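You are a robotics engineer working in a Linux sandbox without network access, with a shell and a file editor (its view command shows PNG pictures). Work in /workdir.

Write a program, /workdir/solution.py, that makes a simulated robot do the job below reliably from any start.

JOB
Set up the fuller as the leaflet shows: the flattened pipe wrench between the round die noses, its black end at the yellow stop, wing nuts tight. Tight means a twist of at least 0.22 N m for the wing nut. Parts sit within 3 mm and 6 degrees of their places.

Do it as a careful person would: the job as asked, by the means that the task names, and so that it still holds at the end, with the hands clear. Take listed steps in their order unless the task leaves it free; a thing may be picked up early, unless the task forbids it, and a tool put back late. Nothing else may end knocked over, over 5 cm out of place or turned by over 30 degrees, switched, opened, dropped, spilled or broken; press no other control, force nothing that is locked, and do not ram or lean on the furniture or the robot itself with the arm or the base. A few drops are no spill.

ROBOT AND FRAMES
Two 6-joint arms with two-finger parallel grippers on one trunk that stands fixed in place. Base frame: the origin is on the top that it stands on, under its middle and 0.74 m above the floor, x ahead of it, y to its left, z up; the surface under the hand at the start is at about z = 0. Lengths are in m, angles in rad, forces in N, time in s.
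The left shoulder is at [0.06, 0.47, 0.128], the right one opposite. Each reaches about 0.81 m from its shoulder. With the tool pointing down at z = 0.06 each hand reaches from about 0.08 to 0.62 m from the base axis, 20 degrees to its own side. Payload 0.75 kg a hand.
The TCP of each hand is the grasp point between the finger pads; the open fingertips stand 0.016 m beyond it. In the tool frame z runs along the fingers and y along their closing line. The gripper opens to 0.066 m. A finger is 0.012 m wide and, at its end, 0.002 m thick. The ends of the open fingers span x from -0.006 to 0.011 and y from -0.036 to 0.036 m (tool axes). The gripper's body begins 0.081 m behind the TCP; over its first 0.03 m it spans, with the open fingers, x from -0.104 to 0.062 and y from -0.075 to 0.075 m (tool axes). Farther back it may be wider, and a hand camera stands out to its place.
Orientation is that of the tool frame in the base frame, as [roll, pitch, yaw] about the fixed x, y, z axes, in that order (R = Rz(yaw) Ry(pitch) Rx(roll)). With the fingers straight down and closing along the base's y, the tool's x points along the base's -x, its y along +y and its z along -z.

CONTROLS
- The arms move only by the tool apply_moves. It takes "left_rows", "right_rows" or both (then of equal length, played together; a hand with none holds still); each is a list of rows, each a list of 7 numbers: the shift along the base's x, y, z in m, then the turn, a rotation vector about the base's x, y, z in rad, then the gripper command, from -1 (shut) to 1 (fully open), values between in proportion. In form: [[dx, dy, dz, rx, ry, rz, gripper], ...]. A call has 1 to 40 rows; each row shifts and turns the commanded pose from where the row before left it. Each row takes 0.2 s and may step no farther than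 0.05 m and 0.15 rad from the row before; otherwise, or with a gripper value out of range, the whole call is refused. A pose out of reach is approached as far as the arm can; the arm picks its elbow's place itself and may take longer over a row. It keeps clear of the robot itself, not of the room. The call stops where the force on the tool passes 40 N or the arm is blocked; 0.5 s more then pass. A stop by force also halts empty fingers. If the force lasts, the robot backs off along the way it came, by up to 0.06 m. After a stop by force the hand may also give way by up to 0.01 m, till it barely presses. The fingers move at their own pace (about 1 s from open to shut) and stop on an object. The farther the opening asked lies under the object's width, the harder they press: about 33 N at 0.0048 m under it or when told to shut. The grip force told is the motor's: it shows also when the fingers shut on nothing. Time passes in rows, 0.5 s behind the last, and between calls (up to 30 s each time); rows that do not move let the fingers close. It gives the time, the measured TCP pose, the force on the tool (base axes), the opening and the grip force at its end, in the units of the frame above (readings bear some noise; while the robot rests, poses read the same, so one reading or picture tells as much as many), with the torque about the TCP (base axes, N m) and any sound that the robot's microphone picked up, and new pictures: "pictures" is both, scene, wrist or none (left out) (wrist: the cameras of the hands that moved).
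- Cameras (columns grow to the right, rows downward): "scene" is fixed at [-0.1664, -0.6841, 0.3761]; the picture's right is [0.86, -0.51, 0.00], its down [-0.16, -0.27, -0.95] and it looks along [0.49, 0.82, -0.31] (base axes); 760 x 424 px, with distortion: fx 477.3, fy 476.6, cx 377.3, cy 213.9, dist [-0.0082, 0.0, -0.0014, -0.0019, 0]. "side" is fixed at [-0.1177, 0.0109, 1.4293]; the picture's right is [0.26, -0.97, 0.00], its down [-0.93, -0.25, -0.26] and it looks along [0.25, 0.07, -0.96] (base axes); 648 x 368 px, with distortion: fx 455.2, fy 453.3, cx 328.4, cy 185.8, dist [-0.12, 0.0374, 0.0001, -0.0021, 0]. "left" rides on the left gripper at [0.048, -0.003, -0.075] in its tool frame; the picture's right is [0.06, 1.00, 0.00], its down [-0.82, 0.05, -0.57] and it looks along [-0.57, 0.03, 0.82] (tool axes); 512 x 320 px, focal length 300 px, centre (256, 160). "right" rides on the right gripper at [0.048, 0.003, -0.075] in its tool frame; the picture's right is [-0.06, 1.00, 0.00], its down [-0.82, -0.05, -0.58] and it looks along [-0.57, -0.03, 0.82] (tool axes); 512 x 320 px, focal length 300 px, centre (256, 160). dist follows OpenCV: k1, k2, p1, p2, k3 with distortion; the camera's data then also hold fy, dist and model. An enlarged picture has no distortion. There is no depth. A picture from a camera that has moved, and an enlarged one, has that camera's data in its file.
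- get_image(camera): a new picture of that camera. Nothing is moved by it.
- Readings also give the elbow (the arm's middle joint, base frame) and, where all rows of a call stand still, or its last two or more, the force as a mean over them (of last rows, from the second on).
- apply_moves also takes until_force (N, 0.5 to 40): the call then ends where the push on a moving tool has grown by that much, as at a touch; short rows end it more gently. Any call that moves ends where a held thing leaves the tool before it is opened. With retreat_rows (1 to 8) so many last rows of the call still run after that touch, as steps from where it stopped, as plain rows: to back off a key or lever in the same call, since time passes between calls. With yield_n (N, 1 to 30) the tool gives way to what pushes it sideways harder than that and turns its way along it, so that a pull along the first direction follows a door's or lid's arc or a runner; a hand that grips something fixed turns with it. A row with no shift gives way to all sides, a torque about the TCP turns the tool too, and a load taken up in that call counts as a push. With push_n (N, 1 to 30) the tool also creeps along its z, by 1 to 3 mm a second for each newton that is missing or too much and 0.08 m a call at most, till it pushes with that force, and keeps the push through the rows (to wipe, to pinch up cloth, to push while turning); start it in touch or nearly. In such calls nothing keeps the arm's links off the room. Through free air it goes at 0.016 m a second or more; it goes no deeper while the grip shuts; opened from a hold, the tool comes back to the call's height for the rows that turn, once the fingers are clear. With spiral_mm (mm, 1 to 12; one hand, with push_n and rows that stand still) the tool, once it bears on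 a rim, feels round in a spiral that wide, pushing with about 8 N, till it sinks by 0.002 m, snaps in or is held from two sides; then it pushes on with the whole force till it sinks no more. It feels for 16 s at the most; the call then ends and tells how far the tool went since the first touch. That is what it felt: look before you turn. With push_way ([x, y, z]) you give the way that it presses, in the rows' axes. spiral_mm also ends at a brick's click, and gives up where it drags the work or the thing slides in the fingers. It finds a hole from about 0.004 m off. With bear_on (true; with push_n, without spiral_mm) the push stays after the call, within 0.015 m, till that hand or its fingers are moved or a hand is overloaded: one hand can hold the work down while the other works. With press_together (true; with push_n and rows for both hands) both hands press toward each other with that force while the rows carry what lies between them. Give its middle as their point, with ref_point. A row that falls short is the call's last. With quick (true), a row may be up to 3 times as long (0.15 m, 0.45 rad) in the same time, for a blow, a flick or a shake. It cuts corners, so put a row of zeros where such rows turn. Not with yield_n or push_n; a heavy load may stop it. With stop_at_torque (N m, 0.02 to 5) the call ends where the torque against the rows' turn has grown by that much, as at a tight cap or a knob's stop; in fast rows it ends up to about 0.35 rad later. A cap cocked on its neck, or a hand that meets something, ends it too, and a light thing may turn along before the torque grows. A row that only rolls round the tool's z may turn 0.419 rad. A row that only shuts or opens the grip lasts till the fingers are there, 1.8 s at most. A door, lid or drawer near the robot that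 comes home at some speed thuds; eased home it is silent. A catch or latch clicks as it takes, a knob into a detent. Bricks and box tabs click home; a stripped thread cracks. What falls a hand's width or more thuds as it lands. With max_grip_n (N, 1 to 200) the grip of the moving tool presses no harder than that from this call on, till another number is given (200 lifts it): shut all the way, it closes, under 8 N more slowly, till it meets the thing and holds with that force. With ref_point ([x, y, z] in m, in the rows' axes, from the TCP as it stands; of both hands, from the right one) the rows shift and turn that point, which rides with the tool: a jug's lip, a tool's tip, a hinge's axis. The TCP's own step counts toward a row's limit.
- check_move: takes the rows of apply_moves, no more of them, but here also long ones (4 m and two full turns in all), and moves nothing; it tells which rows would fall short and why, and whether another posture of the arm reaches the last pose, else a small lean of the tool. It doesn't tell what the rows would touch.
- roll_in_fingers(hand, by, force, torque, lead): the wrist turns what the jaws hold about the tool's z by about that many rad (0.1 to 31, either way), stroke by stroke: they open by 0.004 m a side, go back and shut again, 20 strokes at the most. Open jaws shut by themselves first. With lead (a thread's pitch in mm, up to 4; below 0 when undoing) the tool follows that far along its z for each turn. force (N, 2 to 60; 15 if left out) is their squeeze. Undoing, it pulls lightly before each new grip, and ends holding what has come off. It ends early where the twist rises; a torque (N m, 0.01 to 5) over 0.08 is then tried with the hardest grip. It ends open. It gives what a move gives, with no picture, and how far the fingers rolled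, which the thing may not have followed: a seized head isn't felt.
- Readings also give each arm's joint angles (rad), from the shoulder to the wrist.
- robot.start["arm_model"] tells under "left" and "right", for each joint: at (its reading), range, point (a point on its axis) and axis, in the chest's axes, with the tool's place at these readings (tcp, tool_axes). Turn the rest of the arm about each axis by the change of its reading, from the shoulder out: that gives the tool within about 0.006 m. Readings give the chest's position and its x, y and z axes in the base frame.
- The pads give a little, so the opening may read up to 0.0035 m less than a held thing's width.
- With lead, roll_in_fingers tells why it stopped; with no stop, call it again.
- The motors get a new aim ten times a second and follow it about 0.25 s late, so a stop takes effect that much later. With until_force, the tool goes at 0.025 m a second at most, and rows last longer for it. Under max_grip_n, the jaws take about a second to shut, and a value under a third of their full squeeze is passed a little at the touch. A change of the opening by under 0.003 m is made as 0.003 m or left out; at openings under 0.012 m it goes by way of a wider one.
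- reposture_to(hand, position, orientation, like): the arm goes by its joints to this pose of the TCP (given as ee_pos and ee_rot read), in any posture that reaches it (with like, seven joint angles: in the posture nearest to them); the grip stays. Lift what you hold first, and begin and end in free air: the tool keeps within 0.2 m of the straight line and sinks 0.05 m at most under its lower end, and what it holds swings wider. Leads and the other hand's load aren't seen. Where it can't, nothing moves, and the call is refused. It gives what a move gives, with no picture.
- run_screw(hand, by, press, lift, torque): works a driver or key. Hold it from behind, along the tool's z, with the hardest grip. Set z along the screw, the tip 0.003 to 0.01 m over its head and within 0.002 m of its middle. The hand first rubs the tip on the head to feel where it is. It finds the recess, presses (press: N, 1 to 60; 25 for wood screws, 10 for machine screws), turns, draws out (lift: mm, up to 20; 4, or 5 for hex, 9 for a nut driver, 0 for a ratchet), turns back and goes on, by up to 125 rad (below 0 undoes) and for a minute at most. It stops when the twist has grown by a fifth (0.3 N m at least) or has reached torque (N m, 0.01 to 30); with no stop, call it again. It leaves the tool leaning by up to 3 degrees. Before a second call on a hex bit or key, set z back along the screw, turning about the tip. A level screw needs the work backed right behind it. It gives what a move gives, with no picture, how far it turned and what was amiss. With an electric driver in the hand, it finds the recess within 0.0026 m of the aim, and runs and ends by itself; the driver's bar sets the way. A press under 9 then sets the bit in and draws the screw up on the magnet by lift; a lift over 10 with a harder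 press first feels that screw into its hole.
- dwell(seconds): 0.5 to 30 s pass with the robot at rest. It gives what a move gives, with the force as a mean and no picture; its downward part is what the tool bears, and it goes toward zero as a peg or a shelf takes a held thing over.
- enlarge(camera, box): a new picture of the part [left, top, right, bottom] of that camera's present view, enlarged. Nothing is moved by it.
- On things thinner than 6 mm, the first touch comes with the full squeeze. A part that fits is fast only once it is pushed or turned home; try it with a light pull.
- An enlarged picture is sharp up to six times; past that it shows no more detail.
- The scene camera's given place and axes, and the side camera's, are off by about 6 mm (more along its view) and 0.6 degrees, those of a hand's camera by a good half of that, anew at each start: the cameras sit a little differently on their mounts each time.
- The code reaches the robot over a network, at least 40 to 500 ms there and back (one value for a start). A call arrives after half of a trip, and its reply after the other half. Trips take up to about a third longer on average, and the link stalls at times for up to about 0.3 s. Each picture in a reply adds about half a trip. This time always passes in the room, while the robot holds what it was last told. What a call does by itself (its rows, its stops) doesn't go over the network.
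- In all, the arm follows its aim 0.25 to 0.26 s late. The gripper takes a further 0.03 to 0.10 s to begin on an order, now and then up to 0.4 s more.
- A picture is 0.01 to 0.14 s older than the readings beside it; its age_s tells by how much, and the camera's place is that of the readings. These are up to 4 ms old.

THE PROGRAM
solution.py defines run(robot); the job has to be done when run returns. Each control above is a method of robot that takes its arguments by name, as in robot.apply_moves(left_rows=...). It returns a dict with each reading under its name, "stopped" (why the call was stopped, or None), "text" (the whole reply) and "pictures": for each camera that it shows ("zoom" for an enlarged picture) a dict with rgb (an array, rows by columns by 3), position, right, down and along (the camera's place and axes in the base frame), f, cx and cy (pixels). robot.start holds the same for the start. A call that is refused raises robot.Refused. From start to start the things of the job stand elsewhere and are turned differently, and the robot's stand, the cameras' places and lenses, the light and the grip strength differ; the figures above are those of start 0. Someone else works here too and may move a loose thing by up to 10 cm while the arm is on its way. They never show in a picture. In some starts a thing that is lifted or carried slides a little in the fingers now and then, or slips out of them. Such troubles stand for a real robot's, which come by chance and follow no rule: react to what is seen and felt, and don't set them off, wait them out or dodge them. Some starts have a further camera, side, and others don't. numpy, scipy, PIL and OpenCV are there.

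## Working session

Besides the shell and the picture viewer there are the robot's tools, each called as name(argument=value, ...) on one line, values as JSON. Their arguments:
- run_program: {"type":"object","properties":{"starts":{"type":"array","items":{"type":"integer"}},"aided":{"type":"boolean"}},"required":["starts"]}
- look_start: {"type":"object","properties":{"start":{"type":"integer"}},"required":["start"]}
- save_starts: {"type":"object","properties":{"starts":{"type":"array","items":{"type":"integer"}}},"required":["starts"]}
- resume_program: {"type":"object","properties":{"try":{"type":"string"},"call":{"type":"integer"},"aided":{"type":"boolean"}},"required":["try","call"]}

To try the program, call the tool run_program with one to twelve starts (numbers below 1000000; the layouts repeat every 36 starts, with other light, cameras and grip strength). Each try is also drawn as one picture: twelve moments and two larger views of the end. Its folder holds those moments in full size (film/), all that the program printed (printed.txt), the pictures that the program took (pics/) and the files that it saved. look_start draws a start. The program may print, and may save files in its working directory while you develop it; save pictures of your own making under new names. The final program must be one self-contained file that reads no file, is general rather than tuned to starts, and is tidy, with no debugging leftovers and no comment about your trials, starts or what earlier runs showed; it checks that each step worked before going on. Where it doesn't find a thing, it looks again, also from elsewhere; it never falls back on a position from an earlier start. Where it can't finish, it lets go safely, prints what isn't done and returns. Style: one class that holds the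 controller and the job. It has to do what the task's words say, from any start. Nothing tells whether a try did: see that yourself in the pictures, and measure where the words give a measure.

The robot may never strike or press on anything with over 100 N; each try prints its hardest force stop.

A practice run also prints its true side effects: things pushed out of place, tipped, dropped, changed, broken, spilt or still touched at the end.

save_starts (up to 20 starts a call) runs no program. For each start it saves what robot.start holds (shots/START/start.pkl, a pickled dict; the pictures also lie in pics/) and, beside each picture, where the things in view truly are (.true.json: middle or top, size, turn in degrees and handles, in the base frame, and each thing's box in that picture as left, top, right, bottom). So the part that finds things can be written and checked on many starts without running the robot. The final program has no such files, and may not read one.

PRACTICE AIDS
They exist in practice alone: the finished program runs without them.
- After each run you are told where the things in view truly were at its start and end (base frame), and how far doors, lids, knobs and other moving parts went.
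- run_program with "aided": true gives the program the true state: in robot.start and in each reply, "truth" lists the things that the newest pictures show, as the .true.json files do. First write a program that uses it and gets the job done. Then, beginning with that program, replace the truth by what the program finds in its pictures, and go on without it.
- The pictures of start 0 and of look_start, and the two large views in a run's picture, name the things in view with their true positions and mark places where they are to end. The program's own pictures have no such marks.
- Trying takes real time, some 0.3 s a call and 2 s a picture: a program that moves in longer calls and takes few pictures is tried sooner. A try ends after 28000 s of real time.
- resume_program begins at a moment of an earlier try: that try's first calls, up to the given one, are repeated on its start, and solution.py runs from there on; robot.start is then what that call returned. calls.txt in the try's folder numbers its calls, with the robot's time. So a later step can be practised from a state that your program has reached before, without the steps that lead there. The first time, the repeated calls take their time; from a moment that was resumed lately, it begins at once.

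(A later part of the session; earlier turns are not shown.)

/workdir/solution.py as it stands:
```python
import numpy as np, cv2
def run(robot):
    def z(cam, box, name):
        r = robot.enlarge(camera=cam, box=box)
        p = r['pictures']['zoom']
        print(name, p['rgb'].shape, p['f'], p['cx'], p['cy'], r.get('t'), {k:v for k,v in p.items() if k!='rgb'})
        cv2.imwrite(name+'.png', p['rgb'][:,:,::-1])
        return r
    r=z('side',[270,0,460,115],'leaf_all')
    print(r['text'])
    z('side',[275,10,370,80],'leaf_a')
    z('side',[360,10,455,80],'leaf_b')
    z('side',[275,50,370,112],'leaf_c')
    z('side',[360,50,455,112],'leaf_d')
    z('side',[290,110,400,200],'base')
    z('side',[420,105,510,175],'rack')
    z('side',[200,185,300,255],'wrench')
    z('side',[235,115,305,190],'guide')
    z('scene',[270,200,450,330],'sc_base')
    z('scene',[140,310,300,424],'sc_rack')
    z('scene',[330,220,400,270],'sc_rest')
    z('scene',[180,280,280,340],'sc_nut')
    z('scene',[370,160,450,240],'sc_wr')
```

```bash
cd /workdir; cat > /tmp/basepos.py <<'E'
import json,pickle,cv2,numpy as np
def ray(p,uv):
    K=np.array([[p['f'],0,p['cx']],[0,p.get('fy',p['f']),p['cy']],[0,0,1]])
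    n=cv2.undistortPoints(np.array(uv,float).reshape(-1,1,2),K,np.array(p.get('dist',np.zeros(5)),float)).reshape(-1,2)
    return n[:,:1]*p['right']+n[:,1:]*p['down']+p['along']
def proj(p,X):
    K=np.array([[p['f'],0,p['cx']],[0,p.get('fy',p['f']),p['cy']],[0,0,1]])
    R=np.array([p['right'],p['down'],p['along']])
    Y=(X-p['position'])@R.T
    return cv2.projectPoints(Y.reshape(-1,1,3),np.zeros(3),np.zeros(3),K,np.array(p.get('dist',np.zeros(5)),float))[0].reshape(-1,2)
tiles=[]
for s in range(36):
    d=pickle.load(open(f'shots/{s}/start.pkl','rb'))
    p=d['pictures']['side']
    xs=np.arange(0.75,-0.15,-0.003); ys=np.arange(0.7,-0.7,-0.003)
    X,Y=np.meshgrid(xs,ys,indexing='ij')
    uv=proj(p,np.stack([X,Y,0*X+0.01],-1).reshape(-1,3)).reshape(*X.shape,2).astype(np.float32)
    im=cv2.remap(p['rgb'],uv[...,0],uv[...,1],cv2.INTER_LINEAR)
    f=im.astype(float)
    blue=((f[...,2]-f[...,0])>8)&(X>0.1)&(X<0.42)&(abs(Y)<0.25)
    T=np.zeros((60,80),np.float32)
    # T shape
    cx,cy=15,40
    T[cx-15:cx+15,cy-40:cy+40]=1; T[cx+15:cx+43,cy-11:cy+11]=1
    r=cv2.matchTemplate(blue.astype(np.float32),T-0.5,cv2.TM_CCORR)
    i,j=np.unravel_index(r.argmax(),r.shape)
    print(s,round(xs[i+cx],3),round(ys[j+cy],3),int(r.max()), {k:(v['rgb'].shape[:2],v['f']) for k,v in d['pictures'].items()}, np.round(d['pictures']['side']['position'],2), np.round(d['pictures']['scene']['position'],2))
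    im=im[:,:,::-1].copy()
    for sy in (0.47,-0.47):
        cv2.circle(im,(int((0.7-sy)/0.003),int((0.75-0.06)/0.003)),int(0.58/0.003),(0,255,0),1)
    cv2.putText(im,str(s),(5,20),0,0.7,(0,0,255),2)
    tiles.append(im)
for k in range(2):
    t=tiles[k*20:k*20+20]
    while len(t)<20:t.append(t[0]*0)
    cv2.imwrite(f'/tmp/top{k}.png',np.vstack([np.hstack(t[r*4:r*4+4]) for r in range(5)]))
E
python3 /tmp/basepos.py
```

```text
0 0.342 0.127 1285 {'scene': ((424, 760), 477.3), 'right': ((320, 512), 300.3), 'left': ((320, 512), 300.3), 'side': ((368, 648), 455.2)} [-0.12  0.01  1.43] [-0.17 -0.68  0.38]
1 0.285 -0.014 1399 {'scene': ((424, 760), 563.4), 'right': ((320, 512), 300.3), 'left': ((320, 512), 300.3), 'side': ((368, 648), 377.3)} [-0.19  0.19  1.15] [ 0.72 -1.24  0.4 ]
2 0.33 -0.077 1427 {'scene': ((424, 760), 465.8), 'right': ((320, 512), 300.3), 'left': ((320, 512), 300.3), 'side': ((368, 648), 379.3)} [ 0.04 -0.22  1.11] [ 0.03 -0.9   0.44]
3 0.282 -0.023 1257 {'scene': ((424, 760), 521.6), 'right': ((320, 512), 300.3), 'left': ((320, 512), 300.3), 'side': ((368, 648), 440.4)} [-0.14  0.04  1.14] [ 0.83 -0.53  0.54]
4 0.345 0.037 1418 {'scene': ((424, 760), 563.4), 'right': ((320, 512), 300.3), 'left': ((320, 512), 300.3), 'side': ((368, 648), 317.9)} [-0.02  0.12  1.07] [-0.38 -0.56  0.53]
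5 0.288 -0.017 1447 {'scene': ((424, 760), 549.5), 'right': ((320, 512), 300.3), 'left': ((320, 512), 300.3), 'side': ((368, 648), 376.8)} [0.05 0.03 1.14] [ 0.85 -0.66  0.58]
6 0.327 -0.02 1345 {'scene': ((424, 760), 563.4), 'right': ((320, 512), 300.3), 'left': ((320, 512), 300.3), 'side': ((368, 648), 455.2)} [-0.08  0.03  1.12] [ 0.7  -1.2   0.43]
7 0.327 -0.062 1353 {'scene': ((424, 760), 563.4), 'right': ((320, 512), 300.3), 'left': ((320, 512), 300.3), 'side': ((368, 648), 347.2)} [0.28 0.16 1.15] [ 0.33 -1.27  0.6 ]
8 0.333 0.079 473 {'scene': ((424, 760), 553.6), 'right': ((320, 512), 300.3), 'left': ((320, 512), 300.3), 'side': ((368, 648), 274.7)} [0.04 0.25 1.11] [-0.43 -0.45  0.44]
9 0.339 -0.014 1418 {'scene': ((424, 760), 563.4), 'right': ((320, 512), 300.3), 'left': ((320, 512), 300.3), 'side': ((368, 648), 398.8)} [0.01 0.12 1.11] [ 0.81 -1.11  0.65]
10 0.291 0.079 1359 {'scene': ((424, 760), 479.8), 'right': ((320, 512), 300.3), 'left': ((320, 512), 300.3), 'side': ((368, 648), 440.8)} [-0.05  0.19  1.1 ] [-0.25 -0.62  0.48]
11 0.336 0.025 1415 {'scene': ((424, 760), 563.4), 'right': ((320, 512), 300.3), 'left': ((320, 512), 300.3), 'side': ((368, 648), 455.2)} [-0.2   0.11  1.41] [ 0.27 -0.86  0.43]
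12 0.333 -0.068 1432 {'scene': ((424, 760), 518.2), 'right': ((320, 512), 300.3), 'left': ((320, 512), 300.3), 'side': ((368, 648), 339.2)} [-0.03  0.3   1.08] [ 0.8  -0.7   0.48]
13 0.336 -0.017 1425 {'scene': ((424, 760), 544.1), 'right': ((320, 512), 300.3), 'left': ((320, 512), 300.3), 'side': ((368, 648), 294.2)} [0.12 0.34 1.06] [-0.51 -0.36  0.45]
14 0.324 0.082 1143 {'scene': ((424, 760), 563.4), 'right': ((320, 512), 300.3), 'left': ((320, 512), 300.3), 'side': ((368, 648), 455.2)} [-0.16  0.44  1.41] [-0.38 -0.59  0.43]
15 0.336 0.076 1107 {'scene': ((424, 760), 498.5), 'right': ((320, 512), 300.3), 'left': ((320, 512), 300.3), 'side': ((368, 648), 297.1)} [0.08 0.24 1.09] [ 0.13 -0.76  0.39]
16 0.285 0.031 1429 {'scene': ((424, 760), 479.5), 'right': ((320, 512), 300.3), 'left': ((320, 512), 300.3), 'side': ((368, 648), 371.4)} [-0.02  0.08  1.03] [-0.42  0.54  0.4 ]
17 0.333 0.124 1021 {'scene': ((424, 760), 556.7), 'right': ((320, 512), 300.3), 'left': ((320, 512), 300.3), 'side': ((368, 648), 426.3)} [0.04 0.25 1.09] [-0.36 -0.48  0.35]
18 0.297 -0.02 1231 {'scene': ((424, 760), 563.4), 'right': ((320, 512), 300.3), 'left': ((320, 512), 300.3), 'side': ((368, 648), 273.3)} [-0.16 -0.23  1.11] [-0.65 -0.58  0.36]
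19 0.342 0.034 665 {'scene': ((424, 760), 563.4), 'right': ((320, 512), 300.3), 'left': ((320, 512), 300.3), 'side': ((368, 648), 392.3)} [0.48 0.15 1.07] [ 0.19 -1.16  0.7 ]
20 0.336 0.028 1333 {'scene': ((424, 760), 503.2), 'right': ((320, 512), 300.3), 'left': ((320, 512), 300.3), 'side': ((368, 648), 414.9)} [0.1  0.07 1.12] [-0.3  -0.59  0.54]
21 0.288 -0.023 1174 {'scene': ((424, 760), 563.4), 'right': ((320, 512), 300.3), 'left': ((320, 512), 300.3), 'side': ((368, 648), 303.6)} [-0.13  0.45  0.97] [ 0.93 -1.05  0.58]
22 0.336 0.022 675 {'scene': ((424, 760), 534.5), 'right': ((320, 512), 300.3), 'left': ((320, 512), 300.3), 'side': ((368, 648), 335.2)} [0.35 0.16 1.06] [-0.36  0.58  0.51]
23 0.297 0.079 1372 {'scene': ((424, 760), 532.8), 'right': ((320, 512), 300.3), 'left': ((320, 512), 300.3), 'side': ((368, 648), 373.8)} [0.04 0.24 1.08] [ 0.2 -0.8  0.4]
24 0.321 0.025 1169 {'scene': ((424, 760), 531.7), 'right': ((320, 512), 300.3), 'left': ((320, 512), 300.3), 'side': ((368, 648), 455.2)} [-0.19  0.34  1.36] [-0.44 -0.47  0.55]
25 0.351 0.034 1391 {'scene': ((424, 760), 563.4), 'right': ((320, 512), 300.3), 'left': ((320, 512), 300.3), 'side': ((368, 648), 441.4)} [-0.14 -0.03  1.08] [ 0.79 -0.69  0.35]
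26 0.333 0.028 1392 {'scene': ((424, 760), 514.9), 'right': ((320, 512), 300.3), 'left': ((320, 512), 300.3), 'side': ((368, 648), 433.9)} [-0.03  0.11  1.1 ] [-0.39 -0.56  0.57]
27 0.285 -0.023 1408 {'scene': ((424, 760), 489.5), 'right': ((320, 512), 300.3), 'left': ((320, 512), 300.3), 'side': ((368, 648), 370.5)} [-0.12  0.07  1.06] [-0.41 -0.55  0.56]
28 0.345 0.025 1261 {'scene': ((424, 760), 563.4), 'right': ((320, 512), 300.3), 'left': ((320, 512), 300.3), 'side': ((368, 648), 418.6)} [-0.19  0.3   1.38] [ 0.67 -1.17  0.38]
29 0.339 0.031 1351 {'scene': ((424, 760), 465.8), 'right': ((320, 512), 300.3), 'left': ((320, 512), 300.3), 'side': ((368, 648), 447.3)} [-0.16  0.03  1.04] [ 0.51 -0.73  0.54]
30 0.285 0.076 1186 {'scene': ((424, 760), 525.7), 'right': ((320, 512), 300.3), 'left': ((320, 512), 300.3), 'side': ((368, 648), 371.6)} [0.03 0.4  1.04] [ 0.71 -0.61  0.46]
31 0.342 0.025 1420 {'scene': ((424, 760), 563.4), 'right': ((320, 512), 300.3), 'left': ((320, 512), 300.3), 'side': ((368, 648), 291.8)} [0.11 0.04 1.16] [ 0.18 -0.94  0.43]
32 0.327 0.025 568 {'scene': ((424, 760), 506.6), 'right': ((320, 512), 300.3), 'left': ((320, 512), 300.3), 'side': ((368, 648), 285.4)} [0.13 0.26 1.08] [ 0.36 -0.81  0.5 ]
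33 0.342 0.034 1194 {'scene': ((424, 760), 518.8), 'right': ((320, 512), 300.3), 'left': ((320, 512), 300.3), 'side': ((368, 648), 217.1)} [ 0.1  -0.18  1.15] [ 0.21 -0.87  0.54]
34 0.339 0.028 1287 {'scene': ((424, 760), 563.4), 'right': ((320, 512), 300.3), 'left': ((320, 512), 300.3), 'side': ((368, 648), 267.3)} [ 0.11 -0.11  1.1 ] [ 0.07 -1.19  0.43]
35 0.339 0.025 1432 {'scene': ((424, 760), 553.6), 'right': ((320, 512), 300.3), 'left': ((320, 512), 300.3), 'side': ((368, 648), 340.0)} [-0.03  0.13  1.04] [ 0.57 -0.77  0.45]
```

View /tmp/top0.png

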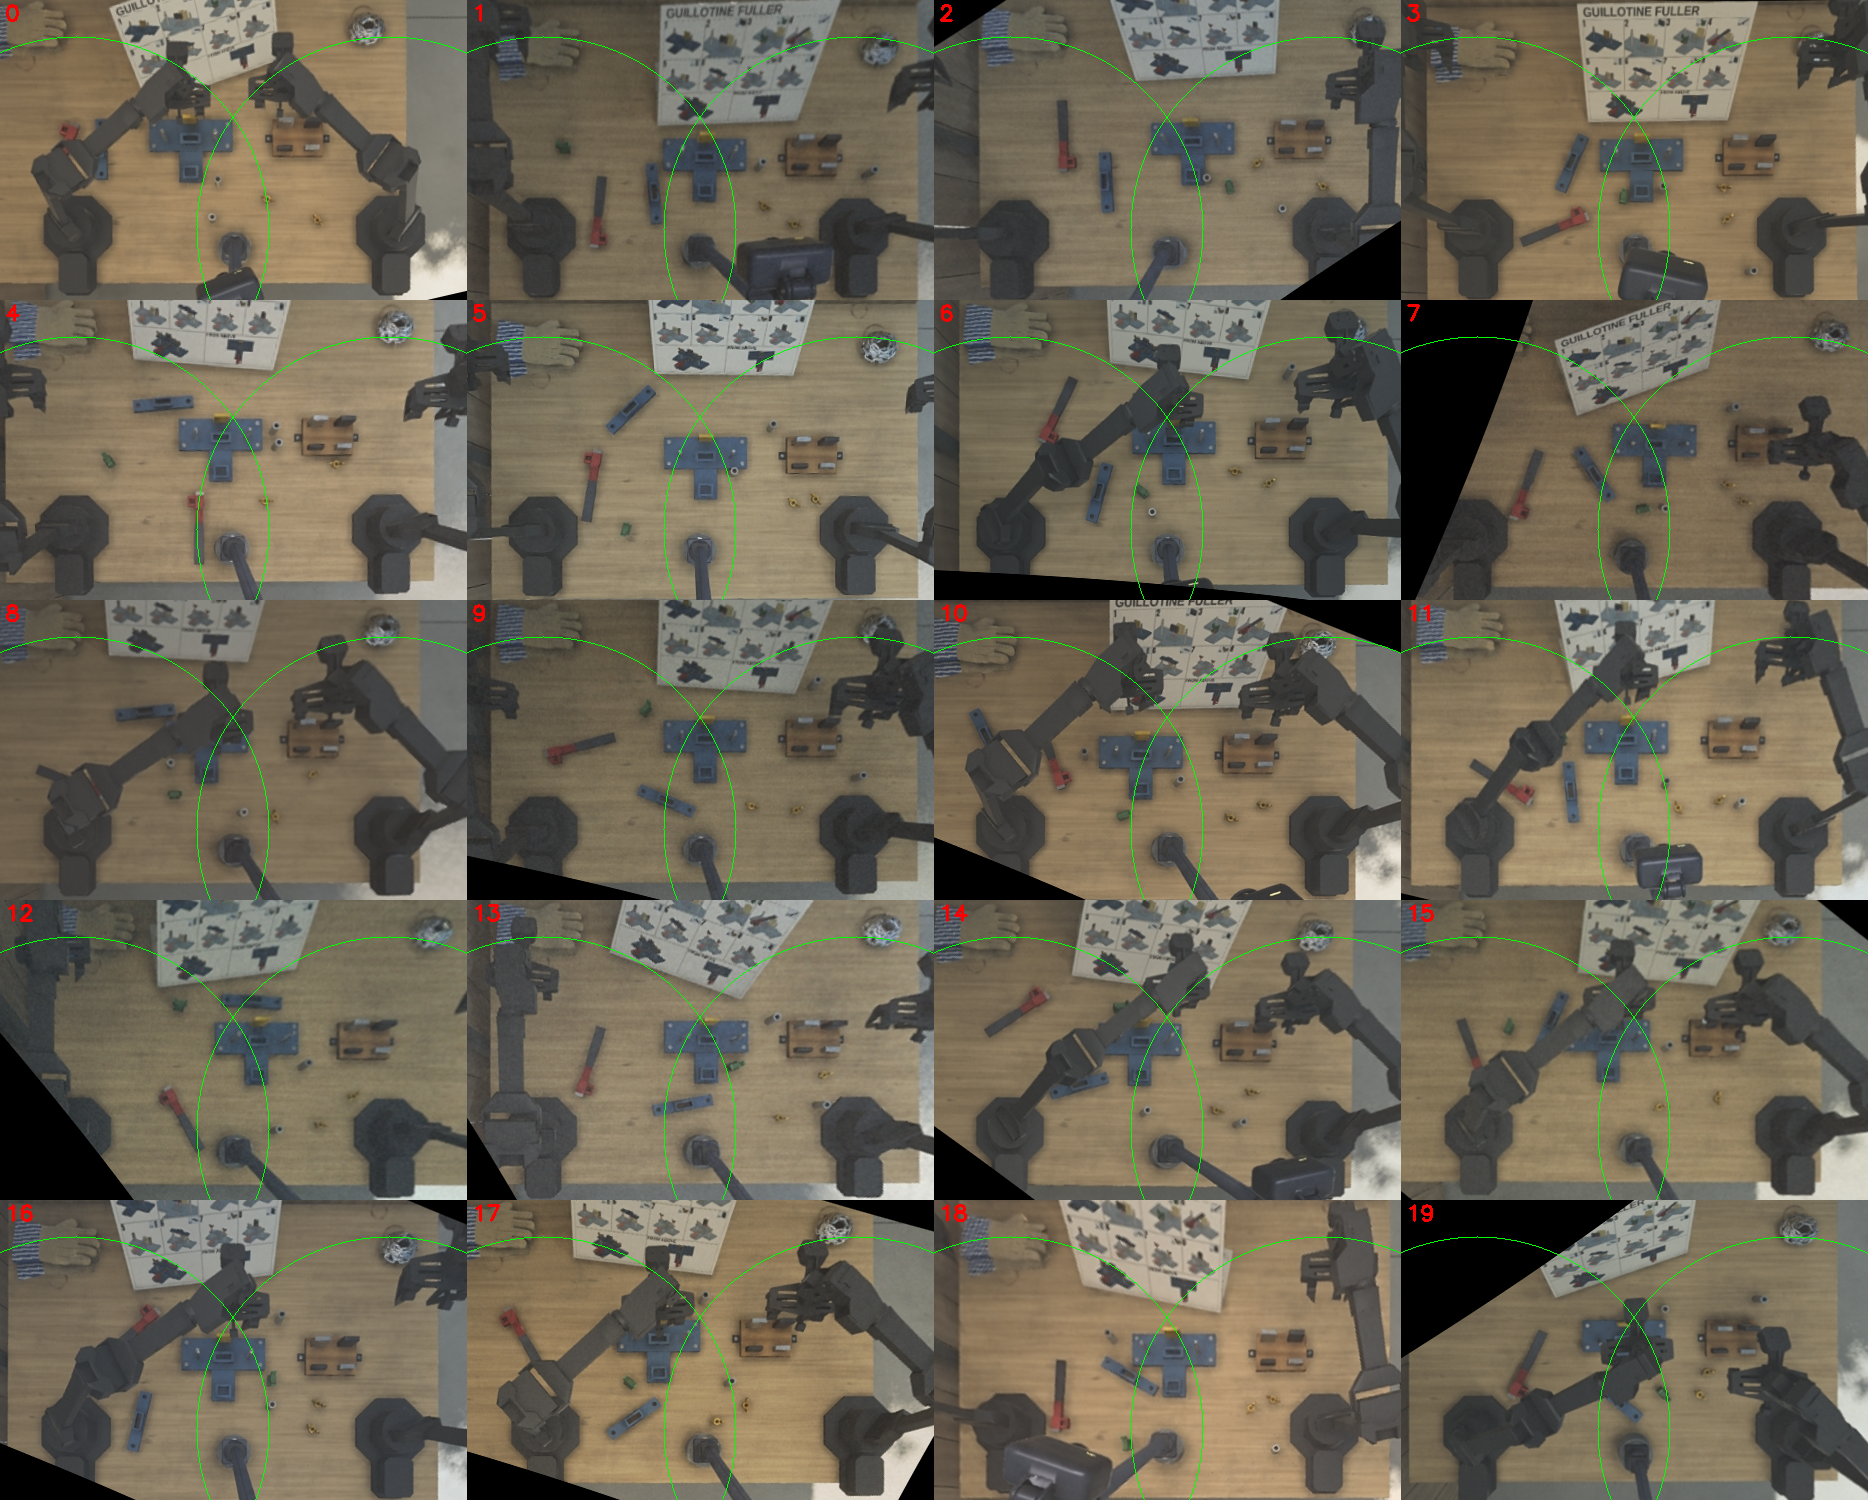

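```bash
mkdir -p /workdir/dev; cd /workdir; cat > dev/exp_base.py <<'E'
import numpy as np, cv2, pickle, time
from scipy.spatial.transform import Rotation as Rot
DOWN=np.diag([-1.,1,-1])
def Rz(a): return Rot.from_euler('z',a,degrees=True).as_matrix()
def Rx(a): return Rot.from_euler('x',a,degrees=True).as_matrix()
def Ry(a): return Rot.from_euler('y',a,degrees=True).as_matrix()
class X:
    def __init__(s,robot):
        s.r=robot; s.last=robot.start; s.log=[('start',robot.start)]
        s.cmd={h:s.pose(h) for h in ('left','right')}; s.g={'left':1,'right':1}
    def pose(s,h):
        return np.array(s.last[h+'_ee_pos']),Rot.from_euler('xyz',s.last[h+'_ee_rot']).as_matrix()
    def go(s,h,p,R=None,g=None,step=0.03,rest=1,tag='',quiet=False,**kw):
        p0,R0=s.cmd[h]; p=np.array(p,float); R=R0 if R is None else R
        if g is not None: s.g[h]=g
        w=Rot.from_matrix(R@R0.T).as_rotvec(); d=p-p0
        n=int(max(1,np.ceil(np.linalg.norm(d)/step),np.ceil(np.linalg.norm(w)/0.12)))
        rows=[[*(d/n),*(w/n),s.g[h]]]*n+[[0]*6+[s.g[h]]]*rest
        t=time.time()
        for i in range(0,len(rows),40):
            s.last=s.r.apply_moves(**{h+'_rows':[list(map(float,r)) for r in rows[i:i+40]]},**kw)
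        s.cmd[h]=(p,R)
        q,Q=s.pose(h)
        if not quiet: print(tag,h,'cmd',p.round(4),'err',((q-p)*1000).round(1),'rot',np.degrees(Rot.from_matrix(Q@R.T).as_rotvec()).round(2),'F',s.last[h+'_ft_force'],'M',s.last[h+'_moment'],'w',s.last[h+'_width'],s.last['stopped'],'t',s.last['t'],'real %.1f'%(time.time()-t))
        s.log.append((tag,dict(s.last,cmd=(p,R),hand=h)))
        return s.last
    def pic(s,h,tag,box=None):
        t=time.time()
        r=s.r.get_image(camera=h) if box is None else s.r.enlarge(camera=h,box=box)
        s.log.append((tag,dict(s.last,pictures=r['pictures'],hand=h)))
        print('  pic',tag,'real %.1f'%(time.time()-t))
        return list(r['pictures'].values())[0]
    def save(s):
        pickle.dump(s.log,open('log.pkl','wb'))
E
cat > dev/e1.py <<'E'
def run(robot):
    x=X(robot); h='right'
    x.go(h,[0.27,-0.3,0.2],DOWN,tag='a'); print(x.last['text'])
    x.go(h,[0.27,-0.3,0.2],DOWN,tag='same')
    x.go(h,[0.27,-0.3,0.2],DOWN,tag='same')
    x.go(h,[0.24,-0.025,0.16],DOWN,tag='b')
    x.pic(h,'base')
    for i,(p,R) in enumerate([([0.24,-0.025,0.12],DOWN),([0.16,-0.025,0.1],DOWN),([0.28,-0.08,0.13],Rz(90)@DOWN),([0.24,-0.025,0.15],Rz(45)@DOWN),([0.27,-0.025,0.15],Rz(135)@DOWN),([0.25,-0.025,0.15],Rz(-45)@DOWN),([0.25,-0.0,0.15],Rz(-90)@DOWN),([0.22,-0.025,0.13],Ry(-25)@DOWN),([0.22,-0.025,0.15],Ry(20)@DOWN),([0.25,-0.06,0.13],Rx(30)@Rz(90)@DOWN)]):
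        x.go(h,p,R,tag='v%d'%i); x.pic(h,'base%d'%i)
    x.go(h,[0.24,-0.025,0.13],DOWN,tag='c')
    for d in ([1,0,0],[1,0,0],[1,0,0],[1,0,0],[-1,0,0],[-1,0,0],[-1,0,0],[-1,0,0],[0,1,0],[0,1,0],[0,1,0],[0,-1,0],[0,-1,0],[0,-1,0],[0,0,1],[0,0,1],[0,0,1],[0,0,1],[0,0,-1],[0,0,-1],[0,0,-1],[0,0,-1]):
        x.go(h,x.cmd[h][0]+0.002*np.array(d),tag='step'); x.pic(h,'step')
    x.go(h,x.cmd[h][0],g=0,rest=4,tag='g0'); x.pic(h,'g0')
    x.go(h,x.cmd[h][0],g=-0.6,rest=4,tag='g0'); x.pic(h,'g-.6')
    x.go(h,x.cmd[h][0],g=-1,rest=4,tag='g0'); x.pic(h,'g-1')
    x.pic(h,'zoom',[128,40,384,200])
    print(robot.check_move(right_rows=[[0.0,0.3,0,0,0,0,1]]))
    print(robot.check_move(right_rows=[[-0.2,0.0,-0.05,0,0,0,1]]))
    print(robot.check_move(right_rows=[[0,0.0,0,0,0,3.0,1],[0,0.0,0,0,0,1.5,1]]))
    x.save()
E
cat dev/exp_base.py dev/e1.py > solution.py
```

```text
(no output)
```

run_program(starts=[3])

```text
start 3: the program ran to its end; ended at 88 s after 80 calls; force stops 0; side effects: none; picture: runs/004_start3/film.png
truly, at the start (base frame, m): short round-nosed die middle [0.25, -0.3, 0.021], turned -90.0 degrees; stock rest middle [0.163, 0.035, 0.023], turned -9.0 degrees; flattened pipe wrench middle [0.081, 0.245, 0.008], turned 21.0 degrees; die guide middle [0.269, 0.189, 0.013], turned -23.0 degrees; long round-nosed die middle [0.32, -0.38, 0.036], turned -90.0 degrees; spacer sleeve middle [-0.06, -0.34, 0.027], turned -139.0 degrees; spacer sleeve middle [0.186, -0.08, 0.027], turned 62.0 degrees; wing nut middle [0.098, -0.276, 0.012], turned -54.0 degrees; wing nut middle [0.193, -0.265, 0.012], turned -94.0 degrees; long flat die middle [0.32, -0.3, 0.036], turned -90.0 degrees; short flat die middle [0.25, -0.38, 0.021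], turned -90.0 degrees; work gloves middle [0.611, 0.467, 0.013], turned -90.0 degrees; chain middle [0.61, -0.545, 0.025], turned -90.0 degrees; leaflet middle [0.492, -0.07, 0.133], turned -90.0 degrees
truly, at the end (base frame, m): short round-nosed die middle [0.25, -0.3, 0.021], turned -90.0 degrees; stock rest middle [0.163, 0.035, 0.023], turned -9.0 degrees; flattened pipe wrench middle [0.081, 0.245, 0.008], turned 21.0 degrees; die guide middle [0.269, 0.189, 0.013], turned -23.0 degrees; long round-nosed die middle [0.32, -0.38, 0.036], turned -90.0 degrees; spacer sleeve middle [-0.06, -0.34, 0.027], turned -139.0 degrees; spacer sleeve middle [0.186, -0.08, 0.027], turned 62.0 degrees; wing nut middle [0.098, -0.276, 0.012], turned -54.0 degrees; wing nut middle [0.193, -0.265, 0.012], turned -94.0 degrees; leaflet middle [0.492, -0.07, 0.133], turned -90.0 degrees; long flat die middle [0.32, -0.3, 0.036], turned -90.0 degrees; work gloves middle [0.611, 0.467, 0.013], turned -90.0 degrees; short flat die middle [0.25, -0.38, 0.021], turned -90.0 degrees
 -7.88   4.73 -23.71] F [-1.2, 0.0, -3.3] M [0.06, -0.08, 0.01] w 0.066 None t 71.3 real 1.0
  pic step real 1.2
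step right cmd [ 0.24  -0.025  0.138] err [16.2  5.6 -6.9] rot [ -7.88   4.73 -23.71] F [-1.0, -0.1, -3.3] M [0.11, -0.05, -0.02] w 0.066 None t 72.8 real 1.0
  pic step real 0.8
step right cmd [ 0.24  -0.025  0.136] err [16.5  6.1 -4.5] rot [ -7.65   4.69 -23.77] F [2.2, 3.7, -1.1] M [-0.08, 0.0, -0.02] w 0.066 None t 74.3 real 1.2
  pic step real 0.8
step right cmd [ 0.24  -0.025  0.134] err [16.9  6.9 -3.9] rot [ -7.26   4.6  -23.73] F [5.2, 12.3, 1.0] M [-0.06, 0.01, -0.02] w 0.066 None t 75.8 real 0.9
  pic step real 0.8
step right cmd [ 0.24  -0.025  0.132] err [17.2  7.3 -2.9] rot [ -7.14   4.58 -23.74] F [4.9, 10.4, 2.0] M [-0.09, 0.03, 0.0] w 0.066 None t 77.4 real 1.0
  pic step real 1.3
step right cmd [ 0.24  -0.025  0.13 ] err [17.2  7.3 -2.4] rot [ -7.07   4.63 -23.85] F [4.5, 10.2, 0.5] M [-0.06, 0.02, 0.0] w 0.066 None t 78.9 real 1.1
  pic step real 0.8
g0 right cmd [ 0.24  -0.025  0.13 ] err [17.   7.1 -4.1] rot [ -7.07   4.63 -23.85] F [4.8, 11.1, 1.8] M [-0.03, 0.08, -0.01] w 0.033 None t 81.5 real 1.4
  pic g0 real 0.7
g0 right cmd [ 0.24  -0.025  0.13 ] err [16.2  5.4 -3.1] rot [ -7.65   4.7  -23.83] F [-1.1, -2.4, -2.7] M [0.02, 0.0, 0.02] w 0.0129 None t 83.8 real 1.8
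  pic g-.6 real 1.2
g0 right cmd [ 0.24  -0.025  0.13 ] err [16.2  5.2 -2.4] rot [ -7.53   4.67 -23.84] F [-2.1, -3.9, -2.6] M [0.1, -0.01, 0.0] w 0.0 None t 86.1 real 1.4
  pic g-1 real 0.7
  pic zoom real 0.7
{'stopped': None, 'text': 'right hand would fall short: row 1 (row 1: the arm is stretched; short by 0.243 m and 0.0 rad; no clear posture reaches the last pose from here)', 'right hand would fall short': 'row 1 (row 1: the arm is stretched; short by 0.243 m and 0.0 rad; no clear posture reaches the last pose from here)', 'pictures': {}}
{'stopped': None, 'text': "right hand would fall short: row 1 (row 1: the arm would meet the robot's body; short by 0.097 m and 0.0 rad; no clear posture reaches the last pose from here; it does with the tool turned by [0.209, 0.471, -0.052] rad about the base axes)", 'right hand would fall short': "row 1 (row 1: the arm would meet the robot's body; short by 0.097 m and 0.0 rad; no clear posture reaches the last pose from here; it does with the tool turned by [0.209, 0.471, -0.052] rad about the base axes)", 'pictures': {}}
{'stopped': None, 'text': 'every row is in reach', 'every row is in reach': '', 'pictures': {}}
```

```bash
cd /workdir; cat $(ls -d runs/* | tail -1)/printed.txt | grep -v "^  pic step"
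```

```text
a right cmd [ 0.27 -0.3   0.2 ] err [ 0.9 -0.9  1. ] rot [-0.32  0.   -0.32] F [5.2, 3.3, 1.8] M [0.06, 0.1, 0.12] w 0.066 None t 2.1 real 1.8
t: 2.1
left_ee_pos: [0.396, 0.4677, 0.2745]
left_ee_rot: [-3.138, -0.019, 3.138]
left_ft_force: [-0.3, -0.4, 0.3]
left_moment: [0.04, 0.07, 0.07]
left_width: 0.066
left_grip_force: 0.1
left_joint angles: [0.005, -0.054, 0.0, 1.48, 0.003, 1.737, 0.002]
left_elbow: [0.1031, 0.4699, 0.431]
right_ee_pos: [0.2709, -0.3009, 0.201]
right_ee_rot: [-3.136, 0.0, 3.136]
right_ft_force: [5.2, 3.3, 1.8]
right_moment: [0.06, 0.1, 0.12]
right_width: 0.066
right_grip_force: 0.0
right_joint angles: [0.677, -0.284, 0.0, 1.963, -0.003, 1.468, 0.681]
right_elbow: [0.0389, -0.4869, 0.4332]
right joints allow a turn about the tool's z of: [2.269, -3.665]
chest position: [0.0001, 0.0001, 0.128]
chest axes: [[1.0, 0.0, 0.0], [0.0, 1.0, 0.0], [0.0, 0.0, 1.0]]
same right cmd [ 0.27 -0.3   0.2 ] err [ 0.9 -1.2  0.5] rot [-0.38 -0.11 -0.21] F [4.9, 1.6, 3.1] M [0.01, 0.08, 0.08] w 0.066 None t 3.2 real 0.9
same right cmd [ 0.27 -0.3   0.2 ] err [ 1.1 -1.4  0.5] rot [-0.38 -0.11 -0.21] F [5.4, 2.0, 1.3] M [0.0, 0.09, 0.1] w 0.066 None t 4.4 real 0.9
b right cmd [ 0.24  -0.025  0.16 ] err [-0.1 -3.6 -4.7] rot [-1.01 -0.4  -0.09] F [-2.9, -8.9, -2.2] M [0.11, 0.06, 0.11] w 0.066 None t 7.3 real 2.6
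  pic base real 1.3
v0 right cmd [ 0.24  -0.025  0.12 ] err [ 0.6 -2.   0.6] rot [-0.38 -0.63 -0.21] F [1.7, 0.3, 2.1] M [-0.04, 0.07, 0.14] w 0.066 None t 9.0 real 1.1
  pic base0 real 0.8
v1 right cmd [ 0.16  -0.025  0.1  ] err [ 8.4 -1.6 -7.4] rot [-1.81 -0.4  -0.03] F [3.3, 9.5, -0.6] M [-0.06, 0.07, 0.11] w 0.066 None t 10.8 real 1.3
  pic base1 real 0.8
v2 right cmd [ 0.28 -0.08  0.13] err [ 4.2 -3.4 -7.8] rot [-1.03  1.18 -0.25] F [-2.3, -2.0, -3.2] M [0.05, -0.05, -0.06] w 0.066 None t 14.9 real 2.9
  pic base2 real 1.4
v3 right cmd [ 0.24  -0.025  0.15 ] err [ 8.8 -3.3 -2.6] rot [-0.47 -0.15  0.01] F [-3.0, -9.9, -1.2] M [0.08, 0.06, 0.11] w 0.066 None t 17.6 real 2.0
  pic base3 real 0.8
v4 right cmd [ 0.27  -0.025  0.15 ] err [ 4.2 -1.1 -2.9] rot [-0.91  1.32 -0.09] F [-4.6, -8.7, -3.5] M [0.01, -0.09, -0.09] w 0.066 None t 21.7 real 2.8
  pic base4 real 1.4
v5 right cmd [ 0.25  -0.025  0.15 ] err [ 11.   -0.9 -10.7] rot [-2.33 -0.18 -0.03] F [5.9, 10.5, 0.6] M [0.03, -0.03, 0.1] w 0.066 None t 28.4 real 5.4
  pic base5 real 1.4
v6 right cmd [ 0.25 -0.    0.15] err [ 9.9 -2.8 -3.2] rot [-2.41  0.32  0.  ] F [-3.6, -10.5, -2.6] M [0.04, -0.08, 0.1] w 0.066 None t 31.1 real 2.2
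  pic base6 real 0.9
v7 right cmd [ 0.22  -0.025  0.13 ] err [18.5  6.6 -4.1] rot [  3.49   4.37 -24.68] F [2.8, 11.0, 0.1] M [-0.01, 0.07, -0.17] w 0.066 None t 34.5 real 2.6
  pic base7 real 1.4
v8 right cmd [ 0.22  -0.025  0.15 ] err [15.9  5.6  4. ] rot [-14.48   4.32 -20.58] F [-5.7, -11.3, -3.5] M [0.01, -0.16, -0.15] w 0.066 None t 37.2 real 2.1
  pic base8 real 0.8
v9 right cmd [ 0.25 -0.06  0.13] err [14.9  7.4 -0.4] rot [ -6.02   7.82 -23.19] F [4.1, 8.2, -0.2] M [-0.1, 0.06, -0.03] w 0.066 None t 41.5 real 3.4
  pic base9 real 1.4
c right cmd [ 0.24  -0.025  0.13 ] err [13.1  6.   4.1] rot [ -6.6    4.42 -23.07] F [-4.3, -10.1, -2.2] M [0.04, -0.08, 0.12] w 0.066 None t 45.6 real 3.1
step right cmd [ 0.242 -0.025  0.13 ] err [13.2  5.8  4.3] rot [ -6.59   4.43 -23.3 ] F [-5.1, -10.5, -1.4] M [0.09, -0.07, 0.05] w 0.066 None t 46.8 real 0.9
step right cmd [ 0.244 -0.025  0.13 ] err [13.2  6.2  4.4] rot [ -6.48   4.42 -23.47] F [-6.2, -10.6, -1.4] M [0.07, -0.08, 0.01] w 0.066 None t 48.3 real 1.0
step right cmd [ 0.246 -0.025  0.13 ] err [13.   6.5  4. ] rot [ -6.47   4.43 -23.7 ] F [-5.1, -11.0, -2.8] M [0.04, -0.08, -0.08] w 0.066 None t 49.8 real 1.0
step right cmd [ 0.248 -0.025  0.13 ] err [12.9  6.7  4.4] rot [ -6.58   4.46 -23.76] F [-6.4, -10.8, -2.1] M [0.06, -0.09, -0.1] w 0.066 None t 51.4 real 1.3
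step right cmd [ 0.246 -0.025  0.13 ] err [15.1  6.8  4.5] rot [ -6.58   4.46 -23.76] F [-3.4, -5.7, -0.4] M [-0.02, -0.05, -0.07] w 0.066 None t 52.9 real 1.1
step right cmd [ 0.244 -0.025  0.13 ] err [17.3  7.4  4.1] rot [ -6.35   4.41 -23.76] F [2.6, 4.6, 2.4] M [-0.04, -0.02, 0.01] w 0.066 None t 54.4 real 1.1
step right cmd [ 0.242 -0.025  0.13 ] err [18.8  6.6  1.1] rot [ -6.69   4.48 -23.75] F [3.4, 6.0, 1.7] M [-0.02, 0.0, 0.05] w 0.066 None t 56.0 real 1.0
step right cmd [ 0.24  -0.025  0.13 ] err [20.1  5.9 -0.7] rot [ -6.86   4.52 -23.75] F [5.1, 9.3, 1.3] M [-0.08, 0.01, 0.09] w 0.066 None t 57.5 real 1.1
step right cmd [ 0.24  -0.023  0.13 ] err [19.4  4.4  1.3] rot [ -6.86   4.52 -23.75] F [-3.0, -8.2, -2.5] M [0.12, -0.07, 0.11] w 0.066 None t 59.0 real 1.1
step right cmd [ 0.24  -0.021  0.13 ] err [19.4  3.8  4.1] rot [ -6.58   4.46 -23.76] F [-5.2, -10.7, -2.4] M [0.08, -0.08, 0.1] w 0.066 None t 60.5 real 1.1
step right cmd [ 0.24  -0.019  0.13 ] err [18.5  4.   4.2] rot [ -6.58   4.46 -23.76] F [-4.7, -10.9, -3.1] M [0.09, -0.1, 0.12] w 0.066 None t 62.1 real 0.9
step right cmd [ 0.24  -0.021  0.13 ] err [18.8  6.6  3.1] rot [ -6.47   4.44 -23.76] F [2.4, 4.9, 2.8] M [-0.07, 0.0, 0.08] w 0.066 None t 63.6 real 1.1
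step right cmd [ 0.24  -0.023  0.13 ] err [17.8  7.1 -1.1] rot [ -6.85   4.58 -23.74] F [5.1, 9.3, 1.8] M [-0.05, 0.0, 0.05] w 0.066 None t 65.1 real 1.0
step right cmd [ 0.24  -0.025  0.13 ] err [17.1  7.6 -4.3] rot [ -7.36   4.64 -23.84] F [4.5, 11.1, 1.6] M [-0.07, -0.02, -0.02] w 0.066 None t 66.7 real 1.0
step right cmd [ 0.24  -0.025  0.132] err [16.9  6.8 -6.1] rot [ -7.48   4.66 -23.84] F [3.2, 7.4, -0.6] M [0.05, -0.07, -0.02] w 0.066 None t 68.2 real 1.0
step right cmd [ 0.24  -0.025  0.134] err [16.1  5.5 -7.5] rot [ -7.76   4.72 -23.83] F [2.4, 3.4, -2.7] M [0.06, -0.14, 0.02] w 0.066 None t 69.8 real 0.9
step right cmd [ 0.24  -0.025  0.136] err [16.3  5.7 -7. ] rot [ -7.88   4.73 -23.71] F [-1.2, 0.0, -3.3] M [0.06, -0.08, 0.01] w 0.066 None t 71.3 real 1.0
step right cmd [ 0.24  -0.025  0.138] err [16.2  5.6 -6.9] rot [ -7.88   4.73 -23.71] F [-1.0, -0.1, -3.3] M [0.11, -0.05, -0.02] w 0.066 None t 72.8 real 1.0
step right cmd [ 0.24  -0.025  0.136] err [16.5  6.1 -4.5] rot [ -7.65   4.69 -23.77] F [2.2, 3.7, -1.1] M [-0.08, 0.0, -0.02] w 0.066 None t 74.3 real 1.2
step right cmd [ 0.24  -0.025  0.134] err [16.9  6.9 -3.9] rot [ -7.26   4.6  -23.73] F [5.2, 12.3, 1.0] M [-0.06, 0.01, -0.02] w 0.066 None t 75.8 real 0.9
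step right cmd [ 0.24  -0.025  0.132] err [17.2  7.3 -2.9] rot [ -7.14   4.58 -23.74] F [4.9, 10.4, 2.0] M [-0.09, 0.03, 0.0] w 0.066 None t 77.4 real 1.0
step right cmd [ 0.24  -0.025  0.13 ] err [17.2  7.3 -2.4] rot [ -7.07   4.63 -23.85] F [4.5, 10.2, 0.5] M [-0.06, 0.02, 0.0] w 0.066 None t 78.9 real 1.1
g0 right cmd [ 0.24  -0.025  0.13 ] err [17.   7.1 -4.1] rot [ -7.07   4.63 -23.85] F [4.8, 11.1, 1.8] M [-0.03, 0.08, -0.01] w 0.033 None t 81.5 real 1.4
  pic g0 real 0.7
g0 right cmd [ 0.24  -0.025  0.13 ] err [16.2  5.4 -3.1] rot [ -7.65   4.7  -23.83] F [-1.1, -2.4, -2.7] M [0.02, 0.0, 0.02] w 0.0129 None t 83.8 real 1.8
  pic g-.6 real 1.2
g0 right cmd [ 0.24  -0.025  0.13 ] err [16.2  5.2 -2.4] rot [ -7.53   4.67 -23.84] F [-2.1, -3.9, -2.6] M [0.1, -0.01, 0.0] w 0.0 None t 86.1 real 1.4
  pic g-1 real 0.7
  pic zoom real 0.7
{'stopped': None, 'text': 'right hand would fall short: row 1 (row 1: the arm is stretched; short by 0.243 m and 0.0 rad; no clear posture reaches the last pose from here)', 'right hand would fall short': 'row 1 (row 1: the arm is stretched; short by 0.243 m and 0.0 rad; no clear posture reaches the last pose from here)', 'pictures': {}}
{'stopped': None, 'text': "right hand would fall short: row 1 (row 1: the arm would meet the robot's body; short by 0.097 m and 0.0 rad; no clear posture reaches the last pose from here; it does with the tool turned by [0.209, 0.471, -0.052] rad about the base axes)", 'right hand would fall short': "row 1 (row 1: the arm would meet the robot's body; short by 0.097 m and 0.0 rad; no clear posture reaches the last pose from here; it does with the tool turned by [0.209, 0.471, -0.052] rad about the base axes)", 'pictures': {}}
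{'stopped': None, 'text': 'every row is in reach', 'every row is in reach': '', 'pictures': {}}
```

```bash
cd /workdir; cat > dev/util.py <<'E'
import pickle,glob,cv2,numpy as np
def last_run(): return sorted(glob.glob('/workdir/runs/*'))[-1]
def load(run): return pickle.load(open(run+'/log.pkl','rb'))
def pics(log): 
    out=[]
    for tag,r in log[1:]:
        for c,p in r.get('pictures',{}).items(): out.append((tag,r,p))
    return out
def sheet(ims,cols,path,scale=1,labels=None):
    h,w=ims[0].shape[:2]
    ims=[cv2.resize(np.ascontiguousarray(i[:,:,::-1]),(int(w*scale),int(h*scale)),interpolation=cv2.INTER_CUBIC if scale>1 else cv2.INTER_AREA) for i in ims]
    if labels is not None:
        for i,l in zip(ims,labels): cv2.putText(i,str(l),(4,14),0,0.5,(0,255,255),1)
    while len(ims)%cols: ims.append(ims[0]*0)
    cv2.imwrite(path,np.vstack([np.hstack(ims[r:r+cols]) for r in range(0,len(ims),cols)]))
E
cd dev; python3 - <<'E'
from util import *
P=pics(load('/workdir/runs/004_start3'))
P=P[:11]+P[-4:]
sheet([p['rgb'] for t,r,p in P],3,'/tmp/a.png',1,[t for t,r,p in P])
for t,r,p in P: print(t,r['right_joint angles'],r['right_ee_pos'])
E
```

```text
base [1.189, 0.435, 0.0, 1.203, -0.012, 1.518, 1.19] [0.2399, -0.0286, 0.1553]
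base0 [1.189, 0.449, 0.0, 1.297, -0.012, 1.4, 1.192] [0.2406, -0.027, 0.1206]
base1 [1.337, 0.414, 0.0, 1.45, -0.014, 1.306, 1.34] [0.1684, -0.0266, 0.0926]
base2 [1.04, 0.354, 0.0, 1.442, 0.01, 1.372, -0.531] [0.2842, -0.0834, 0.1222]
base3 [1.169, 0.445, 0.0, 1.213, -0.005, 1.491, 0.384] [0.2488, -0.0283, 0.1474]
base4 [1.115, 0.51, 0.0, 1.108, 0.014, 1.548, -1.241] [0.2742, -0.0261, 0.1471]
base5 [1.154, 0.497, 0.0, 1.155, -0.019, 1.524, 1.939] [0.261, -0.0259, 0.1393]
base6 [1.171, 0.59, 0.0, 0.976, -0.01, 1.618, 2.74] [0.2599, -0.0028, 0.1468]
base7 [1.337, 0.478, 0.0, 1.271, -0.354, 1.431, 1.833] [0.2385, -0.0184, 0.1259]
base8 [1.063, 0.696, 0.0, 0.833, 0.358, 1.908, 1.538] [0.2359, -0.0194, 0.154]
base9 [1.052, 0.164, 0.0, 1.751, 0.19, 0.853, -0.182] [0.2649, -0.0526, 0.1296]
g0 [1.14, 0.611, 0.0, 1.014, 0.052, 1.655, 1.555] [0.257, -0.0179, 0.1259]
g-.6 [1.14, 0.611, 0.0, 1.012, 0.052, 1.667, 1.555] [0.2562, -0.0196, 0.1269]
g-1 [1.14, 0.609, 0.0, 1.011, 0.052, 1.669, 1.555] [0.2562, -0.0198, 0.1276]
zoom [1.14, 0.609, 0.0, 1.011, 0.052, 1.669, 1.555] [0.2562, -0.0198, 0.1276]
```

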